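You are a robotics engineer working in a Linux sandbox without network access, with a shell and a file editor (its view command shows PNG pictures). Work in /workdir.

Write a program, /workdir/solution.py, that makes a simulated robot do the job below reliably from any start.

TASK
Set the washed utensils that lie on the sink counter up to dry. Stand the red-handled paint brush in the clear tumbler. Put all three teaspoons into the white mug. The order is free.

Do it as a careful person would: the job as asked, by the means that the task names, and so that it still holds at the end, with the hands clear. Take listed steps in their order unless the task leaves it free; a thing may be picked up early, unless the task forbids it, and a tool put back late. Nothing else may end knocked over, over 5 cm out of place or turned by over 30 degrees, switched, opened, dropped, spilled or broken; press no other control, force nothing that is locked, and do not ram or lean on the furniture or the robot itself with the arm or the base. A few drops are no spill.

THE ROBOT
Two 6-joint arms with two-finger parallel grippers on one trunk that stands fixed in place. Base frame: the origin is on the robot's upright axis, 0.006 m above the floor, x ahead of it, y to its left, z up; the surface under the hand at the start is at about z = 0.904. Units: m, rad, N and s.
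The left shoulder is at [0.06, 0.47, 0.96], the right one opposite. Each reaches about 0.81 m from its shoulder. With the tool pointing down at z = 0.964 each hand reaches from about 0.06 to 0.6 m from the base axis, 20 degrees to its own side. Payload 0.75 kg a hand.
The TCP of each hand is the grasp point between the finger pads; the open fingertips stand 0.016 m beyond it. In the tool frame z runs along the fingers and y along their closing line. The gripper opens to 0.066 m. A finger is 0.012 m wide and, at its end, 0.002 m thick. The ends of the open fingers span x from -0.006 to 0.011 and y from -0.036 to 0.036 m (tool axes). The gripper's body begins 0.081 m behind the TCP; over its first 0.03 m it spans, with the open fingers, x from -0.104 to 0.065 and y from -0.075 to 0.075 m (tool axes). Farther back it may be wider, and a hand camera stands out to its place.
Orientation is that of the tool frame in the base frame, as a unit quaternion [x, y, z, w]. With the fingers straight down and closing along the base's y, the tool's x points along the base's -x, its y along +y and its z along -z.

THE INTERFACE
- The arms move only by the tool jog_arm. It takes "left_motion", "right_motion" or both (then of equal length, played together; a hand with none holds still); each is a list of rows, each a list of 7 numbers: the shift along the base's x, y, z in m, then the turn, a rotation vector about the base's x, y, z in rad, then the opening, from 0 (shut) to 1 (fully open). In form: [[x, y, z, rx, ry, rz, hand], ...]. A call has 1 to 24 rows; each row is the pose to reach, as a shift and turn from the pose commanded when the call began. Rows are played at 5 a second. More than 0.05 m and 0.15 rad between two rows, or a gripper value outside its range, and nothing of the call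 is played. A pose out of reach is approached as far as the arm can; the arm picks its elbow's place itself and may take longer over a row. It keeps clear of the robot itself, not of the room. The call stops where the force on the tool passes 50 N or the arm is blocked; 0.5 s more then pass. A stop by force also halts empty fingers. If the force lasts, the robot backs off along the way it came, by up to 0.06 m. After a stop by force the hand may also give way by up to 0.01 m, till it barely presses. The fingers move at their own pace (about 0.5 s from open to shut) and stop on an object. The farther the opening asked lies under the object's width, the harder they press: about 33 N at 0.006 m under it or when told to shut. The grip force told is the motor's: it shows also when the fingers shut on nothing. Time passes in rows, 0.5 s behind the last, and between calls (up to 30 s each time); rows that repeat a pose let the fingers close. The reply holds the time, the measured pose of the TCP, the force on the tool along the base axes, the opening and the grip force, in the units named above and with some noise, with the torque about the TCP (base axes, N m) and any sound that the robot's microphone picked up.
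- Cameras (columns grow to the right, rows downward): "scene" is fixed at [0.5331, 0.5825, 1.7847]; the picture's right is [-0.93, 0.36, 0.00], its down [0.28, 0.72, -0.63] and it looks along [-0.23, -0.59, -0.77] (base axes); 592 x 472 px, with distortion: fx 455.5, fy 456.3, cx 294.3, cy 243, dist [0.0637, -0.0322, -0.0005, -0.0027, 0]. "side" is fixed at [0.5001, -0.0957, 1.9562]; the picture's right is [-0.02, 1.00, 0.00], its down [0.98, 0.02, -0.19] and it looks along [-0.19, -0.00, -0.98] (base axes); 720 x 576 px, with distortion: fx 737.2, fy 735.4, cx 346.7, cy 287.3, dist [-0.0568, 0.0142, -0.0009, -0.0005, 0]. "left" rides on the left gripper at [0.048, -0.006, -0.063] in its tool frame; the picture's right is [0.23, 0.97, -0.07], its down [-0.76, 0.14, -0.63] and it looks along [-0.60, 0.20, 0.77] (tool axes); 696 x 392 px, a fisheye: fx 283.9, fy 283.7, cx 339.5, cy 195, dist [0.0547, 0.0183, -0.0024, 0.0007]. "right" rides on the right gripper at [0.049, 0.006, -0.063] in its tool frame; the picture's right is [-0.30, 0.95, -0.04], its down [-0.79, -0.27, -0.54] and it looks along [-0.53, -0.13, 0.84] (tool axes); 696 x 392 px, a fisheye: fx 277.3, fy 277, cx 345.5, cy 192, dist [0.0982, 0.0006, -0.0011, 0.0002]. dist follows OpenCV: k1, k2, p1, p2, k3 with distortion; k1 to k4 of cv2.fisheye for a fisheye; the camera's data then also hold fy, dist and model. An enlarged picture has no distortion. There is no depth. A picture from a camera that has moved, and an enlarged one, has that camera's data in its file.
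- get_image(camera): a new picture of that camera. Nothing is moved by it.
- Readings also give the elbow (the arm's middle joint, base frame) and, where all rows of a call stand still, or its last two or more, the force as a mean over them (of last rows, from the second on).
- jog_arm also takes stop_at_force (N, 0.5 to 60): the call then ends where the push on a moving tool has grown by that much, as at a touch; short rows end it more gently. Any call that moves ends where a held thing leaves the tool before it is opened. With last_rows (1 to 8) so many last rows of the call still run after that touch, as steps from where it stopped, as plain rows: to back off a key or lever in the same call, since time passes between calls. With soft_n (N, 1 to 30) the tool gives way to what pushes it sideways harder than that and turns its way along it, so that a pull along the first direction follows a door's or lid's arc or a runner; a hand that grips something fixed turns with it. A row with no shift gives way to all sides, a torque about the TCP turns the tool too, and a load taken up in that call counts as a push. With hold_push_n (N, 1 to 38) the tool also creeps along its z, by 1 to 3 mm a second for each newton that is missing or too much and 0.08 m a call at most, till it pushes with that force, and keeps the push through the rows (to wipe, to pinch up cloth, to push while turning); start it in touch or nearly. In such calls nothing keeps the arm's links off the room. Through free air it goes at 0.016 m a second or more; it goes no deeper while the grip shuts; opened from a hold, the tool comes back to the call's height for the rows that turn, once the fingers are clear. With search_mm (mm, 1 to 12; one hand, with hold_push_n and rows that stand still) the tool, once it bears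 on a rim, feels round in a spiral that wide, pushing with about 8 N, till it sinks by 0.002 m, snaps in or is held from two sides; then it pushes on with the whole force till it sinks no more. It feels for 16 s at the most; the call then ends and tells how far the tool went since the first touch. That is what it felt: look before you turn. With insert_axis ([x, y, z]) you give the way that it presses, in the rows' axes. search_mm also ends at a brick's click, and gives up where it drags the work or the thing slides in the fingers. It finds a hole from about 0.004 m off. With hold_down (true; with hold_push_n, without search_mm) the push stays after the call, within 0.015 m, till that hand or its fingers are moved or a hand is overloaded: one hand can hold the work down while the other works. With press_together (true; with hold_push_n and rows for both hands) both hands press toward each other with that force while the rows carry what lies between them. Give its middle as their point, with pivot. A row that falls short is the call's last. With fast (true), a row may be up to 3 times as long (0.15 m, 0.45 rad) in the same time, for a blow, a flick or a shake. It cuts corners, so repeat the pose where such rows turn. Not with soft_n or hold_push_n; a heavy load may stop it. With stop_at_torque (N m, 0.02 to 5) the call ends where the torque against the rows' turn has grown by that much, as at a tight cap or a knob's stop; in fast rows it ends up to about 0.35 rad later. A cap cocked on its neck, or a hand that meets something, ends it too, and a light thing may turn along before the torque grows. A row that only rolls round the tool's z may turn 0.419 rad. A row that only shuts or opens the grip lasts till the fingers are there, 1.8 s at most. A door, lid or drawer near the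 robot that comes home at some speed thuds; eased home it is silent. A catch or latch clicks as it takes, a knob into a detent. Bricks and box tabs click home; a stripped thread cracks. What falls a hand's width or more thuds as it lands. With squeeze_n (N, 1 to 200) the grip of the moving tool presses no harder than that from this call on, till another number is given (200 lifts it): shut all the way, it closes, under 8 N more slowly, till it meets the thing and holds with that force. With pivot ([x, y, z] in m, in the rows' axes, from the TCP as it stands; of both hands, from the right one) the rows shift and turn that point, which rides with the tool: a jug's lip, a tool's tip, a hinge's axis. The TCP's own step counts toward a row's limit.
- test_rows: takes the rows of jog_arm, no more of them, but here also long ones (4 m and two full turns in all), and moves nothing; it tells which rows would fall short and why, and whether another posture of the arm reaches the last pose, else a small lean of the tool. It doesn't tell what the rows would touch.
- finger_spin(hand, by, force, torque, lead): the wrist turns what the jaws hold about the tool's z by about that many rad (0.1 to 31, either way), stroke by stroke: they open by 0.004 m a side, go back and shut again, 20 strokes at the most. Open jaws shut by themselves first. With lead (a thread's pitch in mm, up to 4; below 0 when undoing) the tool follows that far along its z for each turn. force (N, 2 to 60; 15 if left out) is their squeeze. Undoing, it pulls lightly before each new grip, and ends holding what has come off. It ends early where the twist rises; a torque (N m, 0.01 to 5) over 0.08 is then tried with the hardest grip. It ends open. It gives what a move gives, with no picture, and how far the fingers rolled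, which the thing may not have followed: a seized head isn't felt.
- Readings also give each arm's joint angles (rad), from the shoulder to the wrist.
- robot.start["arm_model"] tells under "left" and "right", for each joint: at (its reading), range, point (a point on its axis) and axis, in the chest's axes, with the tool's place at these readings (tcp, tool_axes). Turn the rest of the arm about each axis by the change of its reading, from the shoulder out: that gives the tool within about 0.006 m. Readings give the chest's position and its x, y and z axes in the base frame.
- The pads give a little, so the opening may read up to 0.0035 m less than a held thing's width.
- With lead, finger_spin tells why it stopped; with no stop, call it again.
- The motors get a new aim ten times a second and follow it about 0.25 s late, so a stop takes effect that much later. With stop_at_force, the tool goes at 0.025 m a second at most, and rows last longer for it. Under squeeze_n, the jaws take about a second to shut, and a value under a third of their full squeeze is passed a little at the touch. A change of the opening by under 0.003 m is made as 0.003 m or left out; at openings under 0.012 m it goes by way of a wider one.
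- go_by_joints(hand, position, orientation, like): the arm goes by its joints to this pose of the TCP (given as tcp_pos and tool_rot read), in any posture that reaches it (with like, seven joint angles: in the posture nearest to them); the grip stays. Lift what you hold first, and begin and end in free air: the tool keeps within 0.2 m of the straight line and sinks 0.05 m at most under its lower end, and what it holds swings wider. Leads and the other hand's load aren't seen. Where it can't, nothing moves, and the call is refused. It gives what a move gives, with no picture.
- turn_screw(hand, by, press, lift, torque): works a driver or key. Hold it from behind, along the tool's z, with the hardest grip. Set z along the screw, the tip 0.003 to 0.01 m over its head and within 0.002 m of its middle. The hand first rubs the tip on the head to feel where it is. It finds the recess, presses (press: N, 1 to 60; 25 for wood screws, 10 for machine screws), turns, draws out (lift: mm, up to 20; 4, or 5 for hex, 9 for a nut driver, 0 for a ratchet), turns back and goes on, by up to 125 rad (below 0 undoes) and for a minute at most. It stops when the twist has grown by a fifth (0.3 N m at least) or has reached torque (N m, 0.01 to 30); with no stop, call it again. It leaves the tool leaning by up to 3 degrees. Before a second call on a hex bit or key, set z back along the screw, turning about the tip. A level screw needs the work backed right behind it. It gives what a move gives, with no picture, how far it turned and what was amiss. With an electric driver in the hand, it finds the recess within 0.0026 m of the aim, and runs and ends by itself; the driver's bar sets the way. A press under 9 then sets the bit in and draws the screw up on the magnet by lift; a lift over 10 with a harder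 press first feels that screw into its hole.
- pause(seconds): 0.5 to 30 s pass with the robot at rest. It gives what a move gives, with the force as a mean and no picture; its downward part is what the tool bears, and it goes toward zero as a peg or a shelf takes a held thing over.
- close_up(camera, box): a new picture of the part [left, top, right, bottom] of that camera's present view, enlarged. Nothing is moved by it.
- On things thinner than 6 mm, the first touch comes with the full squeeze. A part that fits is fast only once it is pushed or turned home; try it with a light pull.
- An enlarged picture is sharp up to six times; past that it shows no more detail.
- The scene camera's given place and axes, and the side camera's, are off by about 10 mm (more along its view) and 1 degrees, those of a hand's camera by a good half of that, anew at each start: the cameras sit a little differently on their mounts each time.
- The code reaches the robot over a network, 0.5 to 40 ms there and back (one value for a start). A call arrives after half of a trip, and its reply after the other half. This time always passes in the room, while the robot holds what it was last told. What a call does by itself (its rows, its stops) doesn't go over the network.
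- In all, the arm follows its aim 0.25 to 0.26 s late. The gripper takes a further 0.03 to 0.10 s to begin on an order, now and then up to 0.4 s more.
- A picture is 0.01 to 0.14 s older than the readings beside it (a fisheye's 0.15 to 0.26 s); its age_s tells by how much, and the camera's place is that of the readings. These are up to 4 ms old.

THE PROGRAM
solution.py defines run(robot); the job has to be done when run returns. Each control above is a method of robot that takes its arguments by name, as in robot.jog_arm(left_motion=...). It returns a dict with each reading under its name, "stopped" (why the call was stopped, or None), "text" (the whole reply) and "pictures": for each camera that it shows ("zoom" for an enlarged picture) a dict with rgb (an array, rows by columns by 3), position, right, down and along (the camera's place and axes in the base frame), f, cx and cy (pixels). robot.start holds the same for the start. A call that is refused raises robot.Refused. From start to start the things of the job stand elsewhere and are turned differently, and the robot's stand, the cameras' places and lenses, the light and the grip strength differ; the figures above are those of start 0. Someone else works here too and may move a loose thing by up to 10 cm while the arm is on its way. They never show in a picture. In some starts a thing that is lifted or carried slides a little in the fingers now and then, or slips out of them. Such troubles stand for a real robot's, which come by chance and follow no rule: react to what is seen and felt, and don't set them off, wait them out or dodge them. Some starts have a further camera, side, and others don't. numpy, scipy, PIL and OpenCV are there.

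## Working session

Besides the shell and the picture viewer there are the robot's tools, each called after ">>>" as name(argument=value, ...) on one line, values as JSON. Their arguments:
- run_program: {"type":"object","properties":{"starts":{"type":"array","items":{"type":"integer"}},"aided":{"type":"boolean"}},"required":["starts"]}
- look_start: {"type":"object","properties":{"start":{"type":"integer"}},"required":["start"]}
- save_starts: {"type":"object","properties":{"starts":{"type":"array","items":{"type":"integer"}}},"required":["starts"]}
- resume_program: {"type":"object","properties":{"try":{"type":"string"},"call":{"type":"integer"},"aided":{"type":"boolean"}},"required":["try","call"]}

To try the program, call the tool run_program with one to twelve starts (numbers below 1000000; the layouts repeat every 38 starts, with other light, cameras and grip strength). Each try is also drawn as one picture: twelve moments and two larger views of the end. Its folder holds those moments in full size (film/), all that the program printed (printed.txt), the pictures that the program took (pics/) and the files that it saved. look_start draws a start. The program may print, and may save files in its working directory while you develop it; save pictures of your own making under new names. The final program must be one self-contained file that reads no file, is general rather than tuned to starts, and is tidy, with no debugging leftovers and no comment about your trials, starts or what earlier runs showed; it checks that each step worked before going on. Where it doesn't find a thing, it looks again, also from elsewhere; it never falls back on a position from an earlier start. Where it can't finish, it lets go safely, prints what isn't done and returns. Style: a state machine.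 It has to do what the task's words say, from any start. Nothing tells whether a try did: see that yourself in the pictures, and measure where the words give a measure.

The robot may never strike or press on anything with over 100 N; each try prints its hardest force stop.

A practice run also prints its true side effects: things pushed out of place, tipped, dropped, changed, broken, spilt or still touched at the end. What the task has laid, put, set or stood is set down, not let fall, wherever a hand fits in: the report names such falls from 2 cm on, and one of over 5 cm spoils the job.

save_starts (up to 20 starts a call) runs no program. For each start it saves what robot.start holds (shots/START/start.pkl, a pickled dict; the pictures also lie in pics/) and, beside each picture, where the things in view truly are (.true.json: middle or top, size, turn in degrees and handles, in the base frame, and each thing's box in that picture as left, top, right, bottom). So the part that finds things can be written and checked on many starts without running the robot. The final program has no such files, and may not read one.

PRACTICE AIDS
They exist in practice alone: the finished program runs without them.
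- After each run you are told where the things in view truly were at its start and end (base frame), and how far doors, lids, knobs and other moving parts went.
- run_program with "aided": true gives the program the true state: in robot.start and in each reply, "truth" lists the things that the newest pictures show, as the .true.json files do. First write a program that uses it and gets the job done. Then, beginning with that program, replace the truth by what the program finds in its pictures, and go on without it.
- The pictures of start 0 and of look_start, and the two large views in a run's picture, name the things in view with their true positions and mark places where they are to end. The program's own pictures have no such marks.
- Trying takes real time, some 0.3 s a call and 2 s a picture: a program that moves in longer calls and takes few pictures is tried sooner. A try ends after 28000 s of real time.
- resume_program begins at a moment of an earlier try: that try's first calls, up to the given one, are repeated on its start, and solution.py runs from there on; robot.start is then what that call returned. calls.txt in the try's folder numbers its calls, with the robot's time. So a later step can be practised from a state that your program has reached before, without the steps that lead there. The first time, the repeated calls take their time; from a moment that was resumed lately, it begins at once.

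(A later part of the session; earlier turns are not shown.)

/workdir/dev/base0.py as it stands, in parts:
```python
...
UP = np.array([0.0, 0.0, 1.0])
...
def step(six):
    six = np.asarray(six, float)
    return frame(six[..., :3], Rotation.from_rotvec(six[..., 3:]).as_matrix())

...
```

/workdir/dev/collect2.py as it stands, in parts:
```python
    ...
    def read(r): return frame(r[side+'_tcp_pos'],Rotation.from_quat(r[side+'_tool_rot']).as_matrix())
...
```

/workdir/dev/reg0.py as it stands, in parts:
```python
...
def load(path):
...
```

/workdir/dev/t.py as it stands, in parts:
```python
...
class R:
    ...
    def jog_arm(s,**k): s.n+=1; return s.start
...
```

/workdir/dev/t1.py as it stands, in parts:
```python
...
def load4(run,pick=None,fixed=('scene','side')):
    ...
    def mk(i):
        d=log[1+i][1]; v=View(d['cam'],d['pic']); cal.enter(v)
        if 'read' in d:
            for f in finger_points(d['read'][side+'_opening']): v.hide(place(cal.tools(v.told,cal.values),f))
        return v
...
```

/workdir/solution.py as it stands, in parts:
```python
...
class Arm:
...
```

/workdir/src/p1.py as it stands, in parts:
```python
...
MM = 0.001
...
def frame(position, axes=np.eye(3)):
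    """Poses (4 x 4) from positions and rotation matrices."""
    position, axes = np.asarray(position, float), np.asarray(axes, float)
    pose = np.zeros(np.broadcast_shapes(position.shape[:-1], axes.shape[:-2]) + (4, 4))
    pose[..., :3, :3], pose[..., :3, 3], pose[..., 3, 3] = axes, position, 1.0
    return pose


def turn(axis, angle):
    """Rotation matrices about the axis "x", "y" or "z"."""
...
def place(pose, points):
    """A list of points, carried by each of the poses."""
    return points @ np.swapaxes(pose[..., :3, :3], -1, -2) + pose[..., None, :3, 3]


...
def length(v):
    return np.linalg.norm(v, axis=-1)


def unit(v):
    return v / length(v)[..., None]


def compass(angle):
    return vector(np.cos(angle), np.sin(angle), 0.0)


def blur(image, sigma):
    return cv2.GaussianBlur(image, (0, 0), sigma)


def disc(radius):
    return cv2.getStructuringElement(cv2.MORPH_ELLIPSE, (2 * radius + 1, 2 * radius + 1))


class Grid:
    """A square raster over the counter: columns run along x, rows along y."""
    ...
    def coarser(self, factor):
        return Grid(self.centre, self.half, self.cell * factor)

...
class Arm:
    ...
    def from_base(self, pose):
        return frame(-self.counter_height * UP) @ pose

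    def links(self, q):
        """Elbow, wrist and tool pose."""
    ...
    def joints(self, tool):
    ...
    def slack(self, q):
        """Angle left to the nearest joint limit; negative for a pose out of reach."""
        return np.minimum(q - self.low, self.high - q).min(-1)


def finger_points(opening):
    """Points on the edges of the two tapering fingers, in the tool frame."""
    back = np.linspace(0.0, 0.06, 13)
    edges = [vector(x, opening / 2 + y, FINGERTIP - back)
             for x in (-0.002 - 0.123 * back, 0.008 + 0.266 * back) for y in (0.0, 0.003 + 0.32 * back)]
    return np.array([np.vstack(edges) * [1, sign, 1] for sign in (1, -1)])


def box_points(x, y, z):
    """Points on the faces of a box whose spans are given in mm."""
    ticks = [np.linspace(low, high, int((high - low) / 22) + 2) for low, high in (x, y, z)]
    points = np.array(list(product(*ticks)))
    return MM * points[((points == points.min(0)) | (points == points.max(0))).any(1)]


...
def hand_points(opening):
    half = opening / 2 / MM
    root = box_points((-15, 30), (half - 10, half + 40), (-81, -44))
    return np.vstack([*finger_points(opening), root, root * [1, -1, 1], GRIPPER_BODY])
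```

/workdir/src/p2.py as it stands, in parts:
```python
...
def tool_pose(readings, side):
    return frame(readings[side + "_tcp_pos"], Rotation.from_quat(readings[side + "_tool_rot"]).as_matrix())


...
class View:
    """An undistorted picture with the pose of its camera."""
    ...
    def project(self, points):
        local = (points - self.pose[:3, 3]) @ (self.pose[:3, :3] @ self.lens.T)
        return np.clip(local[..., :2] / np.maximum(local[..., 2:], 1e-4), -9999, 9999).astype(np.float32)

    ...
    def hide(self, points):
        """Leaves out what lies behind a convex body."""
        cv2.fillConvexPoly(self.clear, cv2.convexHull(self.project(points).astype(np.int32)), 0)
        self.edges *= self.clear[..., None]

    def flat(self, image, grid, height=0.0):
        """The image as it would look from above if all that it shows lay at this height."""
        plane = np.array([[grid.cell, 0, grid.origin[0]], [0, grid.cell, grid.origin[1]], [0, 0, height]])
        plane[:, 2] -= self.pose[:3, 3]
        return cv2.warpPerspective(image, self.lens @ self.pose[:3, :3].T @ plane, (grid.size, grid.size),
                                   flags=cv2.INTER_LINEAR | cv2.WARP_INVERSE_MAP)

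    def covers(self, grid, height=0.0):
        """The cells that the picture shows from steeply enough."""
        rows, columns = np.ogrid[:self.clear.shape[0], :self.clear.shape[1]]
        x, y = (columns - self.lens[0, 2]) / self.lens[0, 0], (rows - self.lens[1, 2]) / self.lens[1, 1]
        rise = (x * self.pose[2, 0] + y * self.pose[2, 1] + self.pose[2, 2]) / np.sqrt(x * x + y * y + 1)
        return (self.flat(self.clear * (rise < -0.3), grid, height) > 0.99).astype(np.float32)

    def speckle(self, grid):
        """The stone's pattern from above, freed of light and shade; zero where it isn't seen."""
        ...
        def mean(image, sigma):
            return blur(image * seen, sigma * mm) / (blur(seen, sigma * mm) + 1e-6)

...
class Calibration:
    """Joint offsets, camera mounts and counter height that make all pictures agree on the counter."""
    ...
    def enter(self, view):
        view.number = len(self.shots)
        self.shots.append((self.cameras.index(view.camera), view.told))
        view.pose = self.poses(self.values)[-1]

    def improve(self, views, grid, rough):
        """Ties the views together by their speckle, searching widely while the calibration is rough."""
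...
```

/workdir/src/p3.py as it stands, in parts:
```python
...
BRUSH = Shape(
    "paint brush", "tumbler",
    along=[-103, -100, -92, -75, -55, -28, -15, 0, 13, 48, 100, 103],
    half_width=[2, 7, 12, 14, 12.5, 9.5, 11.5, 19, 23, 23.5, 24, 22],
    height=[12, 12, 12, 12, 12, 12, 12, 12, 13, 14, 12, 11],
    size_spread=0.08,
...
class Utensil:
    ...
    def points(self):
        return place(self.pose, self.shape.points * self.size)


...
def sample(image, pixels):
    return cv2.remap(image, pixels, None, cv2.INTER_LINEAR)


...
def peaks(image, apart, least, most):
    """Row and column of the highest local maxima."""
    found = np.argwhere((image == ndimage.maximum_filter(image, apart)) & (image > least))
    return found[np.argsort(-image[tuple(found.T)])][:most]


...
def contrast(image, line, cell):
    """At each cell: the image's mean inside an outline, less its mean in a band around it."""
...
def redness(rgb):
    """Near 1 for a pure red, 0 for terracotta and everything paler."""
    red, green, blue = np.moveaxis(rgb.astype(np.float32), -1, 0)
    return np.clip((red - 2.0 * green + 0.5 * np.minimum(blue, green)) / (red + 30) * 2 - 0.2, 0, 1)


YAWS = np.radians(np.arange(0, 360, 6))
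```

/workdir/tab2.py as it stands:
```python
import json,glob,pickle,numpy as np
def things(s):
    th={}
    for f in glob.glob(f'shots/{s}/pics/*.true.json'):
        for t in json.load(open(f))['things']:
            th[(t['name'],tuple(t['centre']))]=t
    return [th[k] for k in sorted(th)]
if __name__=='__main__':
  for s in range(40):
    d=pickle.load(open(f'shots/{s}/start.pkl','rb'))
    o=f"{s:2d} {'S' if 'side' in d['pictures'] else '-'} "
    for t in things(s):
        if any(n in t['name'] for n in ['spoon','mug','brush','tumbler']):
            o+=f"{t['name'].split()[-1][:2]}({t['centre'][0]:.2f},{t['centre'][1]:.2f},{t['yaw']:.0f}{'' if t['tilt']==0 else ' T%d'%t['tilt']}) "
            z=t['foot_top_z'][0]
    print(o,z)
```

View /tmp/a.jpg

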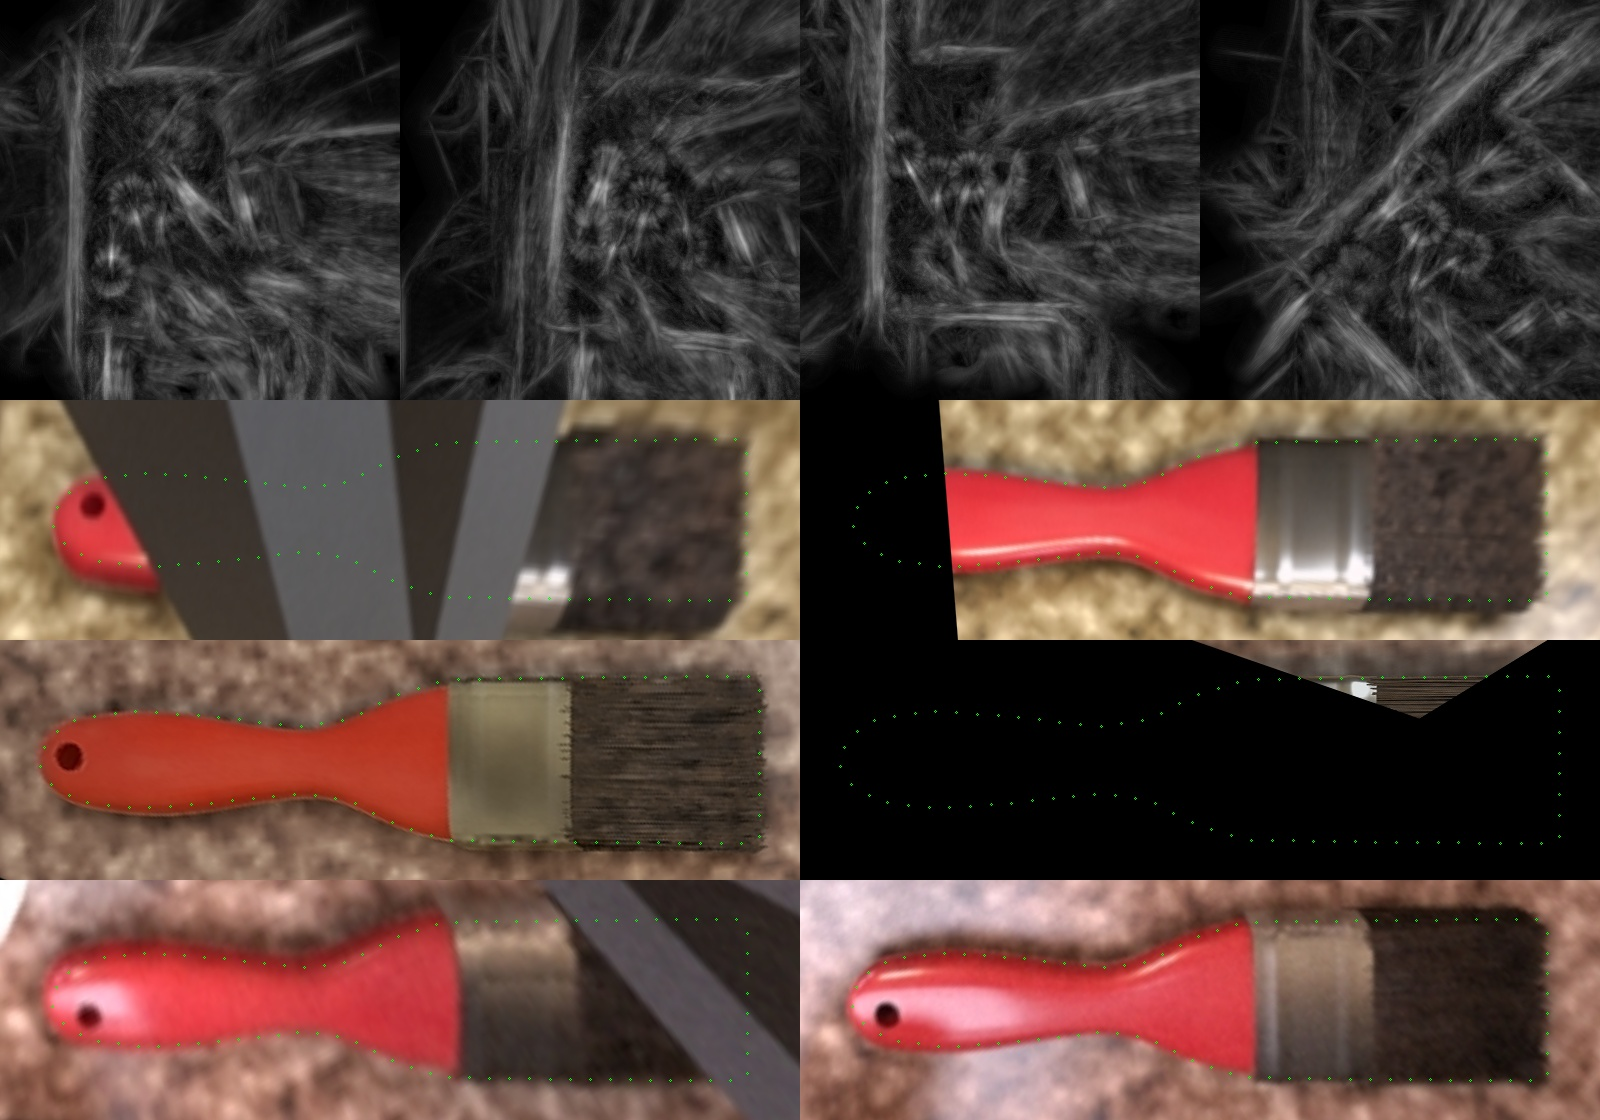

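```bash
cd /workdir/dev && cat > t4.py <<'EOF'
from t1 import *
exec(open('/workdir/src/p3.py').read())
import os; os.chdir('/workdir'); sys.path.insert(0,'.')
from tab2 import things
def spot(views,grid):
    red=np.max([v.flat(redness(v.rgb),grid,0.012)*v.covers(grid) for v in views],0)
    h=BRUSH.points[BRUSH.points[:,0]<0.013]
    sc=np.array([contrast(red,h@turn('z',y).T,grid.cell) for y in YAWS[::2]]); b=sc.max(0)
    return [(grid.points(p[::-1]),b[tuple(p)]) for p in peaks(b,61,0.01,2)]
g=Grid([0.45,0.05],0.85,0.004)
for s in range(40):
    d=pickle.load(open(f'shots/{s}/start.pkl','rb')); br=[t for t in things(s) if 'brush' in t['name']][0]
    o=f'{s:2d}'
    for cam in ('scene','side'):
        r=spot([View(cam,d['pictures'][cam])],g)
        o+=' | '+' '.join(f"{v:.2f}@{length(p[:2]-br['centre'][:2]):.2f}" for p,v in r)
    print(o,' R',np.round(d['right_tcp_pos'],2),'L',np.round(d['left_tcp_pos'],2))
print([(t['name'],t.get('size'),t['yaw']) for t in things(5)])
EOF
python3 t4.py
```

```text
 0 | 0.62@0.00 0.03@0.30 | 0.63@0.02  R [ 0.27 -0.23  1.19] L [0.3  0.47 1.16]
 1 | 0.32@0.04 0.21@0.59 | 0.50@0.01 0.11@0.57  R [ 0.29 -0.2   1.2 ] L [0.3  0.47 1.19]
 2 | 0.32@0.02 | 0.45@0.03 0.09@0.47  R [ 0.27 -0.23  1.19] L [0.3  0.47 1.19]
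 3 | 0.71@0.02 0.10@0.35 | 0.30@0.01  R [ 0.3  -0.47  1.16] L [0.28 0.31 1.21]
 4 | 0.32@0.01 0.02@0.43 | 0.48@0.01 0.02@0.45  R [ 0.29 -0.2   1.2 ] L [0.3  0.47 1.16]
 5 | 0.59@0.02 | 0.51@0.01 0.07@0.34  R [ 0.29 -0.3   1.19] L [0.3  0.47 1.19]
 6 | 0.49@0.01 0.02@0.42 | 0.59@0.01 0.12@0.50  R [ 0.29 -0.2   1.2 ] L [0.3  0.47 1.19]
 7 | 0.39@0.02 | 0.25@0.01 0.06@0.36  R [ 0.29 -0.2   1.19] L [0.3  0.47 1.19]
 8 | 0.33@0.02 | 0.50@0.02 0.08@0.59  R [ 0.29 -0.3   1.19] L [0.3  0.47 1.19]
 9 | 0.43@0.02 0.04@0.36 | 0.47@0.01 0.04@0.37  R [ 0.31 -0.28  1.19] L [0.3  0.47 1.18]
10 | 0.46@0.02 0.12@0.41 | 0.51@0.02 0.07@0.59  R [ 0.31 -0.29  1.2 ] L [0.3  0.47 1.19]
11 | 0.36@0.06 0.02@0.37 | 0.43@0.01 0.03@0.51  R [ 0.29 -0.2   1.19] L [0.3  0.47 1.16]
12 | 0.44@0.01 0.11@0.65 | 0.43@0.02 0.07@0.46  R [ 0.28 -0.31  1.2 ] L [0.3  0.47 1.2 ]
13 | 0.67@0.04 0.09@0.34 | 0.49@0.00 0.03@0.32  R [ 0.27 -0.24  1.2 ] L [0.3  0.47 1.16]
14 | 0.34@0.04 0.01@0.39 | 0.40@0.01  R [ 0.3  -0.29  1.22] L [0.3  0.47 1.16]
15 | 0.37@0.01 0.03@0.46 | 0.51@0.01 0.02@0.46  R [ 0.27 -0.23  1.19] L [0.3  0.47 1.19]
16 | 0.20@0.59 0.15@0.02 | 0.40@0.01 0.05@0.48  R [ 0.27 -0.23  1.2 ] L [0.3  0.47 1.19]
17 | 0.65@0.01 0.15@0.53 | 0.69@0.02 0.18@0.77  R [ 0.31 -0.28  1.19] L [0.3  0.47 1.19]
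18 | 0.42@0.03 0.01@0.40 | 0.54@0.00 0.10@0.52  R [ 0.3  -0.29  1.2 ] L [0.3  0.47 1.16]
19 | 0.18@0.01 0.09@0.52 | 0.38@0.01 0.02@0.45  R [ 0.3  -0.19  1.2 ] L [0.3  0.47 1.19]
20 | 0.65@0.08 | 0.57@0.02  R [ 0.29 -0.3   1.2 ] L [0.3  0.47 1.19]
21 | 0.46@0.03 0.06@0.49 | 0.55@0.01 0.07@0.62  R [ 0.3  -0.29  1.18] L [0.3  0.47 1.16]
22 | 0.51@0.03 0.09@0.39 | 0.51@0.01 0.02@0.28  R [ 0.28 -0.31  1.18] L [0.3  0.47 1.18]
23 | 0.45@0.01 0.04@0.34 | 0.41@0.01 0.03@0.42  R [ 0.26 -0.14  1.19] L [0.3  0.47 1.19]
24 | 0.53@0.02 0.03@0.45 | 0.48@0.01  R [ 0.31 -0.28  1.2 ] L [0.3  0.47 1.19]
25 | 0.48@0.03 0.05@0.37 | 0.60@0.01 0.10@0.38  R [ 0.31 -0.28  1.2 ] L [0.3  0.47 1.2 ]
26 | 0.10@0.01 | 0.45@0.02 0.10@0.63  R [ 0.28 -0.22  1.18] L [0.3  0.47 1.16]
27 | 0.48@0.02 0.06@0.40 | 0.63@0.02 0.12@0.54  R [ 0.29 -0.35  1.18] L [0.3  0.47 1.16]
28 | 0.35@0.05 0.01@0.42 | 0.42@0.03  R [ 0.29 -0.3   1.2 ] L [0.3  0.47 1.19]
29 | 0.59@0.00 0.03@0.32 | 0.68@0.01 0.12@0.43  R [ 0.29 -0.2   1.2 ] L [0.3  0.47 1.16]
30 | 0.46@0.07 0.03@0.38 | 0.51@0.01 0.04@0.48  R [ 0.3  -0.29  1.19] L [0.3  0.47 1.19]
31 | 0.75@0.03 0.10@0.72 | 0.64@0.01 0.06@0.85  R [ 0.28 -0.22  1.2 ] L [0.3  0.47 1.19]
32 | 0.45@0.01 0.05@0.62 | 0.56@0.01 0.10@0.51  R [ 0.32 -0.31  1.19] L [0.3  0.47 1.19]
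33 | 0.66@0.02 0.06@0.41 | 0.63@0.01 0.09@0.48  R [ 0.31 -0.28  1.19] L [0.3  0.47 1.19]
34 | 0.39@0.02 0.12@0.54 | 0.49@0.02 0.03@0.43  R [ 0.27 -0.23  1.19] L [0.3  0.47 1.18]
35 | 0.30@0.02 0.08@0.67 | 0.48@0.00 0.03@0.53  R [ 0.27 -0.23  1.22] L [0.3  0.47 1.16]
36 | 0.34@0.02 0.05@0.43 | 0.42@0.01 0.02@0.37  R [ 0.28 -0.31  1.19] L [0.3  0.47 1.19]
37 | 0.26@0.08 0.12@0.82 | 0.29@0.01  R [ 0.29 -0.21  1.18] L [0.3  0.47 1.16]
38 | 0.48@0.03 0.07@0.34 | 0.51@0.01 0.15@0.30  R [ 0.29 -0.2   1.19] L [0.3  0.47 1.16]
39 | 0.18@0.02 0.04@0.65 | 0.52@0.01 0.08@0.53  R [ 0.28 -0.21  1.2 ] L [0.3  0.47 1.19]Traceback (most recent call last):
  File "/workdir/dev/t4.py", line 18, in <module>
    print([(t['name'],t.get('size'),t['yaw']) for t in things(5)])
                                    ~^^^^^^^
KeyError: 'yaw'
```

```bash
cd /workdir/src && cat > p4.py <<'EOF'


# ---------------------------------------------------------------- free space

class Room:
    """Where the counter is bare, and how high the rest may be, judged by the sight lines that reach bare stone."""

    TALLEST = 0.36
    LEVELS = np.arange(0.05, 0.35, 0.01)

    def __init__(self, views, grid, shoulder):
        self.fine, self.grid = grid.coarser(2), grid.coarser(8)
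        self.agreement = self.compare(views, grid)
        bare = np.array([blur(image, 2) > 0.55 for image in self.agreement])
        labels, _ = ndimage.label(cv2.morphologyEx((bare.sum(0) >= 2).astype(np.uint8), cv2.MORPH_OPEN, disc(4)))
        self.bare = (labels > 0) & (np.bincount(labels.ravel())[labels] * self.fine.cell**2 > 0.01)
        self.heights = self.carve(views, bare & self.bare)
        self.depth = self.behind_front_edge(shoulder)
        self.heights[self.sink(views) & (self.heights > 0.1)] = 0.1
        self.heights[self.depth < 0.02] = 0.0
        self.field = None

    @staticmethod
    def compare(views, grid):
        """For each view, how well its speckle agrees with that of the others."""
        patterns = [view.speckle(grid) for view in views]
        total, window = sum(patterns), 4 * MM / grid.cell

        def local(first, second):
            return blur(first * second, window)[::2, ::2]

        return np.array([local(p, total - p) / np.sqrt((local(p, p) + 0.1) * (local(total - p, total - p) + 0.1))
                         for p in patterns])

    def carve(self, views, bare):
        heights = np.full((self.grid.size, self.grid.size), self.TALLEST)
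        for level, (view, mask) in product(self.LEVELS[::-1], list(zip(views, bare.astype(np.float32)))):
            eye = view.pose[:3, 3]
            if eye[2] > level + 0.01:
                ends = eye + (self.grid.points() - eye) * eye[2] / (eye[2] - level)
                heights[sample(mask, self.fine.cells(ends).astype(np.float32)) > 0.5] = level
        return heights * (heights > self.LEVELS[0])

    def behind_front_edge(self, shoulder):
        """Each cell's distance from the straight edge that the bare stone turns to the robot."""
        cells = self.grid.points() - shoulder
        stone = cells[self.bare[::4, ::4]]
        if not len(stone):
            return length(cells) - 0.2
        normals = compass(np.radians(np.arange(-80, 81)))
        depths = stone @ normals.T
        edge = np.percentile(depths, 0.5, axis=0)
        best = np.argmax((depths < edge + 0.02).sum(0) * (edge > 0.05))
        return cells @ normals[best] - edge[best]

    def sink(self, views):
        """The wide, pale stretch near the front, which shows no stone and yet is low."""
        seen = np.array([view.covers(self.grid) for view in views])
        pale = np.array([view.flat(blur(view.rgb.min(2).astype(np.float32), 3), self.grid) for view in views])
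        stone = seen * self.bare[::4, ::4]
        usual = ((pale * stone).sum((1, 2)) + 255) / (stone.sum((1, 2)) + 1)
        votes = (seen * (pale > 1.4 * usual[:, None, None])).sum(0)
        self.paleness = blur(votes, 4) / (blur(seen.sum(0), 4) + 0.2)
        return (self.paleness > 0.35) & (self.depth < 0.38)

    def leave_out(self, vessels):
        """Makes the distance field of everything but the vessels, whose shapes are known more exactly."""
        heights = self.heights.copy()
        for vessel in vessels:
            apart = length(self.grid.points() - vessel.centre) - vessel.radius
            heights[(apart < 0.012) | (apart < 0.06) & (heights < vessel.height + 0.035)] = 0.0
        solid = np.arange(50)[:, None, None] * self.grid.cell < heights - 1e-6
        self.field = (ndimage.distance_transform_edt(~solid) - ndimage.distance_transform_edt(solid)) * self.grid.cell

    def distance(self, points):
        columns, rows = np.moveaxis(self.grid.cells(points), -1, 0)
        return ndimage.map_coordinates(self.field, [points[..., 2] / self.grid.cell, rows, columns],
                                       order=1, mode="nearest")
EOF
cd ../dev && cat > t5.py <<'EOF'
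from t1 import *
for k in (3,4): exec(open(f'/workdir/src/p{k}.py').read())
rows=[]
def col(x): return cv2.resize(cv2.applyColorMap((np.clip(x,0,1)*255).astype(np.uint8),cv2.COLORMAP_TURBO),(300,300),interpolation=cv2.INTER_NEAREST)
for r in (0,1,5,3):
    s,arm,cal,grid,views=pickle.load(open(f'/tmp/v{r}.pkl','rb'))
    t=time.time(); R0=Room(views[:2],grid,arm.shoulder); R=Room(views,grid,arm.shoulder); R.leave_out([]); print(time.time()-t)
    im=cv2.resize(views[0].flat(views[0].rgb,R.fine)[...,::-1],(300,300)); im1=cv2.resize(views[1].flat(views[1].rgb,R.fine)[...,::-1],(300,300))
    row=[im,im1,col(R0.heights/0.36),col(R.heights/0.36),col(R.paleness)]
    for x in row: cv2.circle(x,tuple((R.grid.cells(np.array(s[arm.side+'_tcp_pos']))*3).astype(int).tolist()),4,(255,255,255),-1)
    rows.append(np.hstack(row))
cv2.imwrite('/tmp/a.jpg',np.vstack(rows))
print(arm.upper,arm.fore,arm.hand,arm.root)
for t in s['truth']: print({k:v for k,v in t.items() if k in('name','centre','size','yaw','foot_top_z')})
EOF
python3 t5.py
```

```text
0.9061856269836426
0.7733557224273682
0.7953739166259766
0.7775795459747314
0.3058308682916098 0.2999376268493168 0.19970793674764153 [0.06   0.47   0.9599]
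{'name': 'teaspoon', 'centre': [0.447, 0.647, 0.908], 'size': [0.14, 0.029, 0.014], 'yaw': -58.0, 'foot_top_z': [0.901, 0.916]}
{'name': 'transfer-wrapped mug', 'centre': [0.638, 0.493, 0.948], 'size': [0.117, 0.08, 0.094], 'yaw': -7.0, 'foot_top_z': [0.901, 0.995]}
{'name': 'teaspoon', 'centre': [0.449, 0.741, 0.908], 'size': [0.14, 0.029, 0.014], 'yaw': 115.0, 'foot_top_z': [0.901, 0.916]}
{'name': 'teaspoon', 'centre': [0.537, 0.705, 0.908], 'size': [0.14, 0.029, 0.014], 'yaw': -39.0, 'foot_top_z': [0.901, 0.916]}
{'name': 'paint brush', 'centre': [0.42, 0.538, 0.91], 'size': [0.215, 0.05, 0.016], 'yaw': -44.0, 'foot_top_z': [0.901, 0.918]}
{'name': 'tumbler', 'centre': [0.312, 0.722, 0.946], 'size': [0.078, 0.076, 0.09], 'yaw': 27.0, 'foot_top_z': [0.901, 0.991]}
```

View /tmp/a.jpg

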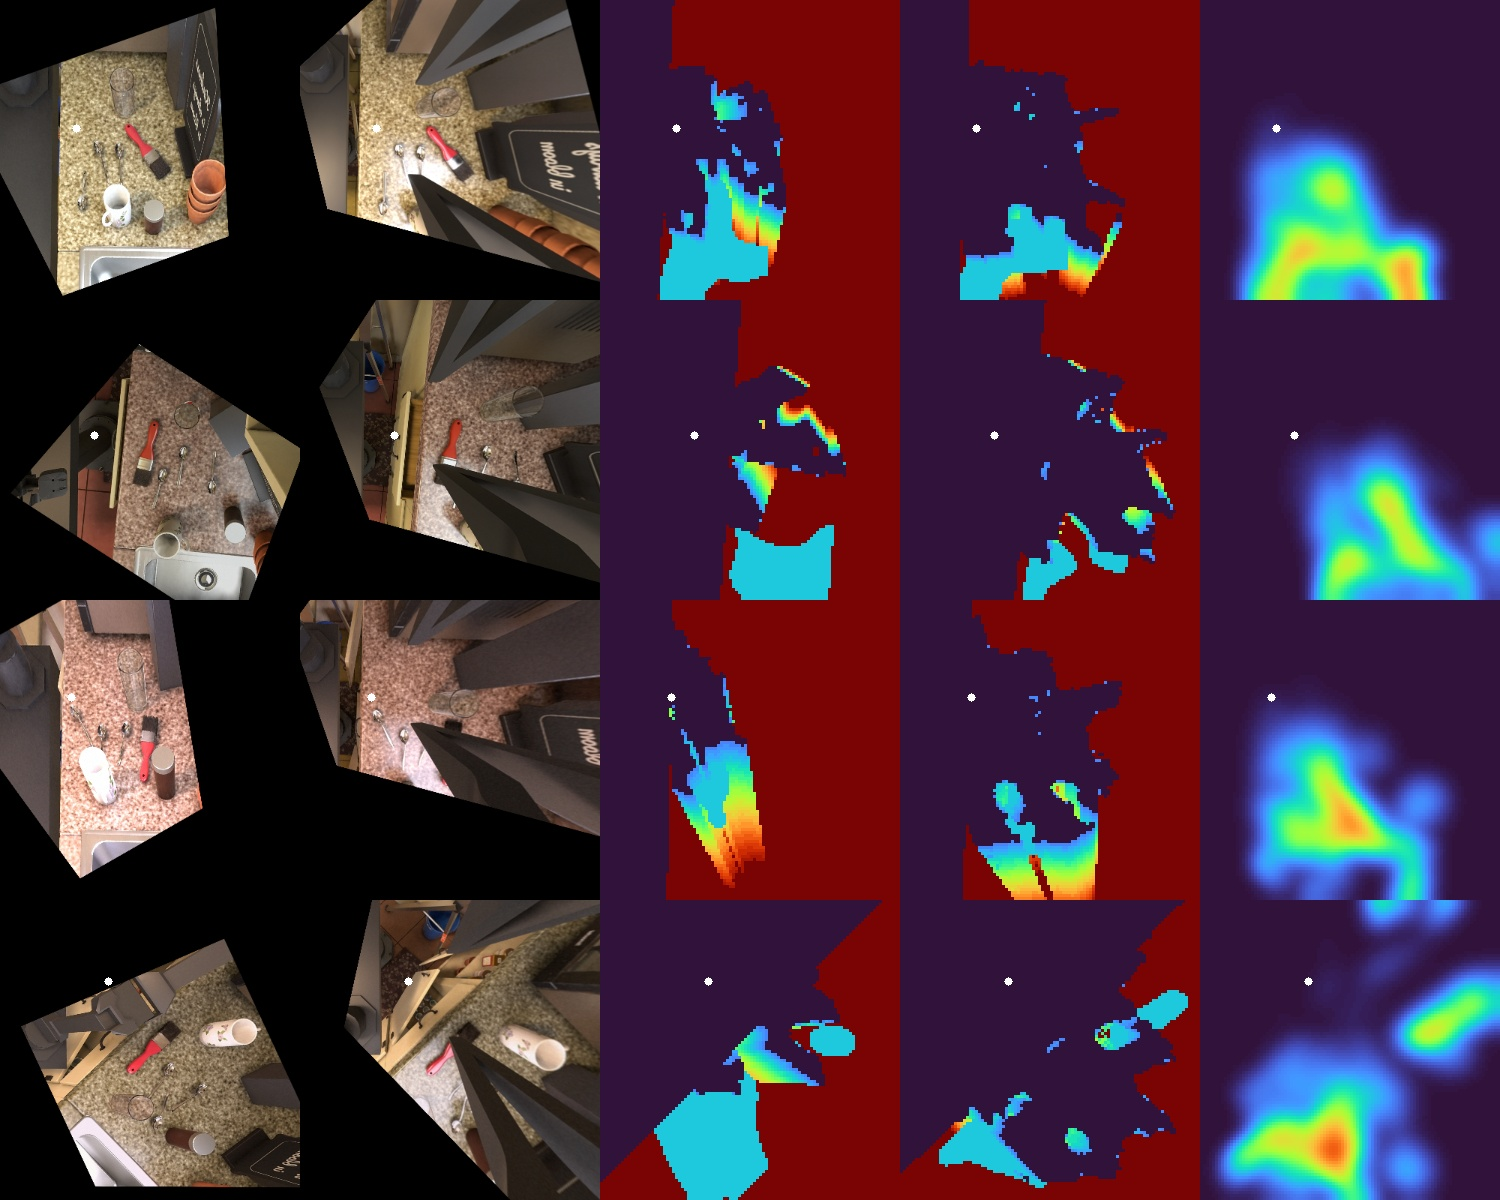

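```bash
cd /workdir/src && python3 - <<'EOF'
import re
s=open('p4.py').read()
s=s.replace("        self.heights[self.sink(views) & (self.heights > 0.1)] = 0.1\n","")
s=s[:s.index("    def sink(self")]+s[s.index("    def leave_out"):]
s+='''

class Space:
    """The arm's clearance from the room, from upright cylinders and from single points."""

    def __init__(self, arm, room, vessels, points=()):
        self.arm, self.room, self.vessels = arm, room, vessels
        self.points = cKDTree(np.vstack([-UP, *points]))

    def distance(self, points, entered=None):
        least = self.room.distance(points)
        for vessel in self.vessels:
            out = length((points - vessel.centre)[..., :2]) - vessel.radius
            if vessel is entered:
                out = np.maximum(out, -out - 0.005)
            over = points[..., 2] - vessel.height
            least = np.minimum(least, np.where((out > 0) & (over > 0), np.hypot(out, over), np.maximum(out, over)))
        low = points[..., 2] < self.points.maxes[2] + 0.04
        least[low] = np.minimum(least[low], self.points.query(points[low], distance_upper_bound=0.05)[0] - 0.003)
        return least

    def clearance(self, q, opening, held=None, entered=None):
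        """The least gap at each posture. Only the fingers and what they hold may come down to the counter."""
        elbow, wrist, tool = self.arm.links(q)
        hand = place(tool, hand_points(opening))
        forearm = np.linspace(elbow, wrist, 9, axis=-2)
        gaps = [self.distance(hand, entered), hand[..., finger_points(opening)[..., 0].size:, 2],
                self.distance(forearm) - 0.04, forearm[..., 2] - 0.05]
        if held:
            gaps.append(self.distance(place(tool, held.points)))
        return np.concatenate(gaps, -1).min(-1)
'''
open('p4.py','w').write(s)
EOF
cat > p5.py <<'EOF'


# ---------------------------------------------------------------- planning

def subdivide(corners, step):
    """A path through the corner postures on which no joint moves by more than the step."""
    run = np.r_[0, np.cumsum(np.abs(np.diff(corners, axis=0)).max(1) + 1e-9)]
    marks = np.linspace(0, run[-1], int(run[-1] / step) + 2)
    return np.stack([np.interp(marks, run, column) for column in np.transpose(corners)], -1)


def straight(arm, start, goal):
    """A path that takes the TCP along a straight line."""
    tools = arm.tool(np.linspace(start, goal, 16))
    tools[:, :3, 3] = np.linspace(tools[0, :3, 3], tools[-1, :3, 3], len(tools))
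    return arm.joints(tools)


def shifted(arm, q, shift):
    """The posture with the hand shifted, as far as the joints allow."""
    return np.clip(arm.joints(frame(shift) @ arm.tool(q)), arm.low, arm.high)


def find_route(space, start, goal, opening, held=None):
    """A path with room to spare. What is held stays low and over the counter if it can. None if there is none."""
    arm, options = space.arm, []
    load = held.points if held else finger_points(opening)[:, 0]
    floor = min(place(arm.tool(np.array([start, goal])), load)[..., 2].min() - 0.003, 0.04)
    inward = -compass((start[0] + goal[0]) / 2)
    for first, second, pull in product((0, 0.04, 0.08, 0.13, 0.2), (0, 0.04, 0.08, 0.13, 0.2), (0, 0.07, 0.15)):
        a, b = shifted(arm, start, first * UP), shifted(arm, goal, second * UP)
        near_a, near_b = shifted(arm, a, pull * inward), shifted(arm, b, pull * inward)
        for middle in (straight(arm, near_a, near_b), [near_a, near_b]):
            path = subdivide([start, a, *middle, b, goal], 0.04)
            tools = arm.tool(path)
            lowest = place(tools, load)[..., 2].min(1)
            if arm.slack(path).min() > min(arm.slack(start), 0) - 0.02 and lowest.min() > floor:
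                run = np.r_[0, np.cumsum(length(np.diff(tools[:, :3, 3], axis=0)) + 0.002)]
                risk = lowest.mean() + 3 * space.room.off_counter(tools[:, :3, 3]).max() if held else 0.0
                options.append((run[-1] + 2 * risk, run, path))
    ends = space.clearance(np.array([start, goal]), opening, held)
    best, least_lack = None, 0.018
    for _, run, path in sorted(options, key=lambda option: option[0]):
        wanted = np.minimum(0.03, np.minimum(ends[0] + 0.15 * run, ends[1] + 0.15 * (run[-1] - run)))
        if (wanted[::5] - space.clearance(path[::5], opening, held)).max() < least_lack:
            lack = (wanted - space.clearance(path, opening, held)).max()
            if lack < least_lack:
                best, least_lack = path, lack - 0.002
            if lack < 0.004:
                break
    return best


def choose_looks(space, mount, targets, taken, count, random, opening, held):
    """Postures from which the hand camera sees the least seen targets, with the wrist turned in many ways."""
    arm, n = space.arm, 1500
    spots = targets[random.integers(len(targets), size=n)] + random.uniform([-0.08, -0.08, 0.17], [0.08, 0.08, 0.25], (n, 3))
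    outward = np.arctan2(*(spots - arm.shoulder).T[1::-1]) + random.uniform(-1.2, 1.2, n)
    axes = turn("z", outward) @ turn("y", np.pi - random.uniform(0, 0.7, n)) @ turn("z", random.uniform(-3, 3, n))
    q = arm.joints(frame(spots, axes))
    q = q[arm.slack(q) > 0.05][:400]
    q = np.vstack([taken, q[space.clearance(q, opening, held) > 0.045]])
    cameras = arm.tool(q) @ mount
    rays = unit(targets - cameras[:, None, :3, 3])
    sight = (np.einsum("nmi,ni->nm", rays, cameras[:, :3, 2]) > 0.72) * np.clip(-rays[..., 2] - 0.35, 0, 0.4) / 0.4
    chosen = list(range(len(taken)))
    for _ in range(min(count, len(q) - len(taken))):
        gain = sight @ (0.5 + sight[chosen].sum(0)) ** -2.0
        apart = length(cameras[:, None, :2, 3] - cameras[chosen, :2, 3]).min(1)
        turned = length((q[:, None, 3:] - q[chosen, 3:]) * [1, 1, 0.5]).min(1)
        chosen.append(np.argmax(gain * np.minimum(apart, 0.08) * (0.3 + np.minimum(turned, 0.6))))
    looks = q[chosen[len(taken):]]
    looks = looks[np.argsort(looks[:, 5])]
    return looks if taken[-1][5] < 0 else looks[::-1]
EOF
cat > p6.py <<'EOF'


# ---------------------------------------------------------------- moving and looking

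class Halted(Exception):
    """A move was stopped before its end."""


class Hand:
    """Drives one arm along joint paths, making up for its sag and friction."""

    FRICTION = np.array([0.002, 0.016, 0.003, 0.004, 0.004, 0.004])
    ROWS_PER_CALL = 24
    ROW_TIME = 0.2

    def __init__(self, robot, arm, calibration):
        self.robot, self.arm, self.calibration = robot, arm, calibration
        self.readings = robot.start
        self.command = self.q - calibration.offsets
        self.last_sense = np.zeros(6)
        self.asked_opening = FULL_OPENING

    @property
    def q(self):
        return self.arm.joints(self.arm.from_base(tool_pose(self.readings, self.arm.side))) + self.calibration.offsets

    @property
    def tool(self):
        return self.arm.tool(self.q)

    @property
    def opening(self):
        return self.readings[self.arm.side + "_opening"]

    def play(self, commands, openings):
        for first in range(0, len(commands), self.ROWS_PER_CALL):
            part = slice(first, first + self.ROWS_PER_CALL)
            origin, tools, lead = self.arm.tool(self.command), self.arm.tool(commands[part]), self.command - self.q
            turns = Rotation.from_matrix(tools[:, :3, :3] @ origin[:3, :3].T).as_rotvec()
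            rows = np.c_[tools[:, :3, 3] - origin[:3, 3], turns, np.clip(openings[part] / FULL_OPENING, 0, 1)]
            self.readings = self.robot.jog_arm(**{self.arm.side + "_motion": rows.tolist()})
            self.command, self.asked_opening = commands[part][-1], openings[part][-1]
            if self.readings["stopped"] or "out of reach" in self.readings["text"]:
                self.command = self.q + lead
                raise Halted(self.readings["stopped"] or "out of reach")

    def follow(self, path, speed, opening=None):
        path = subdivide([self.q, *path], 0.005)
        senses = [self.last_sense]
        for change in np.diff(path, axis=0):
            senses.append(np.clip(senses[-1] + change / 0.004, -1, 1))
        commands = self.command + path - path[0] + self.FRICTION * (senses - self.last_sense)
        self.last_sense = senses[-1]
        tools = self.arm.tool(commands)
        turns = Rotation.from_matrix(tools[:, :3, :3])
        rows = np.r_[0, np.cumsum(np.max([length(np.diff(tools[:, :3, 3], axis=0)) / (speed * self.ROW_TIME),
                                          (turns[1:] * turns[:-1].inv()).magnitude() / 0.135,
                                          np.abs(np.diff(commands, axis=0)).max(1) / 0.15], 0))]
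        eased = np.cumsum([0.5] + [1.0] * int(rows[-1]) + [0.5, 0.0])
        commands = np.stack([np.interp(eased / eased[-1] * rows[-1], rows, column) for column in commands.T], -1)
        self.play(commands, np.full(len(commands), self.asked_opening if opening is None else opening))

    def glide(self, tool, speed, tolerance=np.inf):
        """Goes straight to a tool pose near by, and corrects what is left beyond the tolerance."""
        for _ in range(3):
            path = straight(self.arm, self.q, self.arm.joints(tool))
            self.follow(np.clip(path, self.arm.low - 0.05, self.arm.high + 0.05), speed)
            if length(self.tool[:3, 3] - tool[:3, 3]) < tolerance:
                break

    def set_fingers(self, opening, seconds):
        ramp = np.linspace(self.opening, opening, int(seconds / self.ROW_TIME) + 1)[1:]
        self.play(np.tile(self.command, (len(ramp) + 1, 1)), np.r_[ramp, opening])


def hand_picture(robot, side):
    """An enlarged picture of the part of the hand camera's view that lies ahead of the fingers."""
    data = robot.start["pictures"][side]
    box = [data["cx"] - 0.8 * data["f"], 0, data["cx"] + 0.8 * data["f"], data["cy"] + 0.2 * data["f"]]
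    return robot.close_up(camera=side, box=[int(v) for v in box])["pictures"]["zoom"]


class Eyes:
    """Takes calibrated views, with the robot's own parts left out."""

    def __init__(self, robot, hand):
        self.robot, self.hand, self.calibration = robot, hand, hand.calibration

    def from_hand(self):
        view = View(self.hand.arm.side, hand_picture(self.robot, self.hand.arm.side))
        self.calibration.enter(view)
        for finger in zip(finger_points(self.hand.opening - 0.003), finger_points(self.hand.opening + 0.004)):
            view.hide(place(self.hand.tool, np.vstack(finger)))
        return view

    def from_room(self, centre, radius):
        """A view of the circle from each fixed camera that has it in sight."""
        views = []
        elbow, wrist, tool = self.hand.arm.links(self.hand.q)
        for camera in self.calibration.cameras[1:]:
            whole = View(camera, self.robot.start["pictures"][camera])
            pixels = np.clip(whole.project(centre + radius * CIRCLE), 0, whole.rgb.shape[1::-1])
            if np.ptp(pixels, axis=0).min() > 30:
                box = [int(v) for v in (*pixels.min(0), *pixels.max(0))]
                view = View(camera, self.robot.close_up(camera=camera, box=box)["pictures"]["zoom"])
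                self.calibration.enter(view)
                view.hide(place(tool, hand_points(self.hand.opening)))
                view.hide(np.vstack([joint + box_points(*[(-35, 35)] * 3) for joint in (elbow, wrist)]))
                views.append(view)
        return views
EOF
python3 - <<'EOF'
import pickle,numpy as np
log=pickle.load(open('/workdir/runs/004_start0/log.pkl','rb')); s=log[0][1]
for cam,i in (('scene',1),('scene',5),('right',11)):
    p=log[i][1]['pic']; q=s['pictures'][cam]
    print(cam,np.round(p['along'],4),np.round(q['along'],4),p['f'],p['cx'],p['cy'],p['rgb'].shape)
print(s['right_tool_rot'],s['right_tcp_pos'])
EOF
```

```text
scene [-0.2301 -0.5891 -0.7746] [-0.2301 -0.5891 -0.7746] 1789.0 833.6 354.9 (476, 592, 3)
scene [-0.2301 -0.5891 -0.7746] [-0.2301 -0.5891 -0.7746] 891.5 414.5 178.1 (476, 592, 3)
right [ 0.5259 -0.1342 -0.8399] [ 0.5253 -0.1334 -0.8404] 315.7 349.0 461.1 (696, 696, 3)
[-0.001, 1.0, -0.004, -0.004] [0.2729, -0.2255, 1.1856]
```

```bash
cd /workdir/src && df -h /workdir | tail -1 && python3 - <<'EOF'
s=open('p5.py').read()
s=s.replace("def choose_looks(space, mount, targets,","def choose_looks(space, view, targets,")
s=s.replace("""    cameras = arm.tool(q) @ mount
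    rays = unit(targets - cameras[:, None, :3, 3])
    sight = (np.einsum("nmi,ni->nm", rays, cameras[:, :3, 2]) > 0.72) * np.clip(-rays[..., 2] - 0.35, 0, 0.4) / 0.4
""","""    cameras = arm.tool(q) @ np.linalg.inv(arm.tool(taken[-1])) @ view.pose
    steep = np.clip((unit(cameras[:, None, :3, 3] - targets)[..., 2] - 0.35) / 0.4, 0, 1)
    sight = steep * sample(view.clear, view.project(place(view.pose @ np.linalg.inv(cameras), targets)))
""")
open('p5.py','w').write(s)
s=open('p4.py').read()
s=s.replace('''    def distance(self, points):
        columns''','''    def off_counter(self, points):
        """How far points lie outside the part of the counter where a falling thing would stay."""
        columns, rows = self.grid.cells(points).T
        return ndimage.map_coordinates(self.outside, [rows, columns], order=1, mode="nearest")

    def targets(self):
        """Spots on and beside the bare stone, at which a survey should look."""
        near = cv2.dilate(self.bare[::4, ::4].astype(np.uint8), disc(6)) > 0
        near |= length(self.grid.points()[..., :2] - self.grid.centre) < 0.15
        return self.grid.points()[::3, ::3][(near & (self.depth > 0) & (self.depth < 0.5))[::3, ::3]]

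    def distance(self, points):
        columns''')
s=s.replace("        self.field = None\n","""        inner = cv2.erode(cv2.dilate(self.bare[::4, ::4].astype(np.uint8), disc(6)), disc(12))
        self.outside = ndimage.distance_transform_edt(inner == 0) * self.grid.cell
        self.leave_out([])
""")
open('p4.py','w').write(s)
EOF
cat > p7.py <<'EOF'


# ---------------------------------------------------------------- the job

def red_spots(views):
    """Rough places of what looks like the brush's handle, the likeliest first."""
    grid = Grid([0.45, 0.0], 0.9, 0.005)
    handle = BRUSH.points[BRUSH.points[:, 0] < 0.013]
    votes = 0.0
    for view in views:
        red = view.flat(redness(view.rgb), grid) * view.covers(grid)
        score = np.max([contrast(red, handle @ turn("z", yaw).T, grid.cell) for yaw in YAWS[::3]], 0)
        votes = votes + blur(cv2.dilate(score, disc(8)), 6)
    return [grid.points(cell[::-1]) for cell in peaks(votes, 80, 0.03, 3)]


class Job:
    def __init__(self, robot):
        self.robot, self.random = robot, np.random.default_rng(0)
        self.fixed_cameras = [name for name in ("scene", "side") if name in robot.start["pictures"]]
        self.held = None

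    def locate(self):
        start = self.robot.start
        views = [View(name, start["pictures"][name]) for name in self.fixed_cameras]
        views += [View(side, hand_picture(self.robot, side)) for side in ("left", "right")]
        spot = red_spots(views)[0]
        side = min(("left", "right"), key=lambda s: length(spot[:2] - start[s + "_tcp_pos"][:2]))
        self.arm = Arm(start, side)
        self.calibration = Calibration(start, self.arm, self.fixed_cameras)
        self.hand = Hand(self.robot, self.arm, self.calibration)
        self.eyes = Eyes(self.robot, self.hand)
        self.centre, self.space = spot, None

    def survey(self):
        first = self.space is None
        views = self.eyes.from_room(self.centre, 0.42 if first else 0.33) + [self.eyes.from_hand()]
        taken = [self.hand.q]
        for count in (0, 5, 5) if first else (6,):
            if count:
                for q in choose_looks(self.space, views[-1], self.room.targets(), taken, count, self.random,
                                      self.hand.opening, self.held):
                    path = find_route(self.space, self.hand.q, q, self.hand.opening, self.held)
                    if path is not None:
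                        self.hand.follow(path, 0.2)
                        views.append(self.eyes.from_hand())
                        taken.append(self.hand.q)
            self.grid = Grid(self.centre, 0.5, 1.25 * MM)
            self.calibration.improve(views, self.grid, first)
            self.room = Room(views, self.grid, self.arm.shoulder)
            self.space = Space(self.arm, self.room, [])
            self.centre = self.room.targets().mean(0)
        self.views = views


def run(robot):
    job = Job(robot)
    job.locate()
    job.survey()
    dump(job, job.views)
EOF
cat > devtail.py <<'EOF'


# ======== development only ========
import pickle, time, signal, traceback
np.set_printoptions(precision=3, suppress=True, linewidth=200)
_T0 = time.time(); _LOG = []; _N = [0]
def log(*a):
    with open('log.txt', 'a') as f: print(f'{time.time()-_T0:5.0f}', *a, file=f)
def pack(v):
    return dict(camera=v.camera, lens=v.lens, told=v.told, pose=v.pose, clear=cv2.imencode('.png', v.clear.astype(np.uint8))[1], rgb=cv2.imencode('.png', v.rgb)[1])
def dump(job, views, name='survey', **more):
    _N[0] += 1
    start = {k: v for k, v in job.robot.start.items() if k != 'pictures'}
    pickle.dump(dict(views=[pack(v) for v in views], start=start, side=job.arm.side, z0=job.arm.counter_height, centre=job.centre, values=job.calibration.values,
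                     q=job.hand.q, opening=job.hand.opening, truth=job.robot.truth, **more), open(f'{_N[0]:03d}_{name}.pkl', 'wb'))
    return _N[0]
class Watch:
    def __init__(self, robot):
        self.r, self.start, self.Refused, self.n = robot, robot.start, robot.Refused, 0
        self.truth = self.start.get('truth')
        if NO_SIDE: self.start['pictures'].pop('side', None)
    def __getattr__(self, name):
        def call(**kw):
            self.n += 1
            if self.n > 900 or time.time() - _T0 > 3000: raise SystemExit('watchdog')
            r = getattr(self.r, name)(**kw); self.truth = r.get('truth')
            if r.get('stopped') or 'sound' in r['text'] or 'reach' in r['text']: log('CALL', self.n, name, r['text'][:400].replace('\n', ' | '))
            return r
        return call
_follow = Hand.follow
def _f(self, path, speed, opening=None):
    _follow(self, path, speed, opening); g = self.arm.tool(np.array(path[-1]))
    log('  move', self.robot.n, 't', self.readings.get('clock'), 'to', g[:3, 3], 'err', ((self.tool[:3, 3] - g[:3, 3]) * 1e3).round(1), 'dq', ((self.q - path[-1]) * 1e3).round().astype(int), 's', self.last_sense[1].round(1), 'F', self.readings[self.arm.side + '_force'])
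Hand.follow = _f
_run = run
def run(robot):
    try: signal.alarm(3300)
    except Exception as e: print('no alarm', e)
    _run(Watch(robot))
    print('real time', round(time.time() - _T0), 'cpu', round(time.process_time()))
EOF
cat > build.sh <<'EOF'
#!/bin/bash
# usage: build.sh [dev|noside|final]
cd /workdir/src
cat p[1-9].py > ../solution.py
if [ "$1" != final ]; then cat devtail.py >> ../solution.py; [ "$1" = noside ] && echo "NO_SIDE = True" >> ../solution.py || echo "NO_SIDE = False" >> ../solution.py; fi
python3 -c "import ast;ast.parse(open('/workdir/solution.py').read())" && wc -l ../solution.py
EOF
chmod +x build.sh; ./build.sh dev
```

```text
/dev/vda        252G  2.3G   79G   3% /
903 ../solution.py
```

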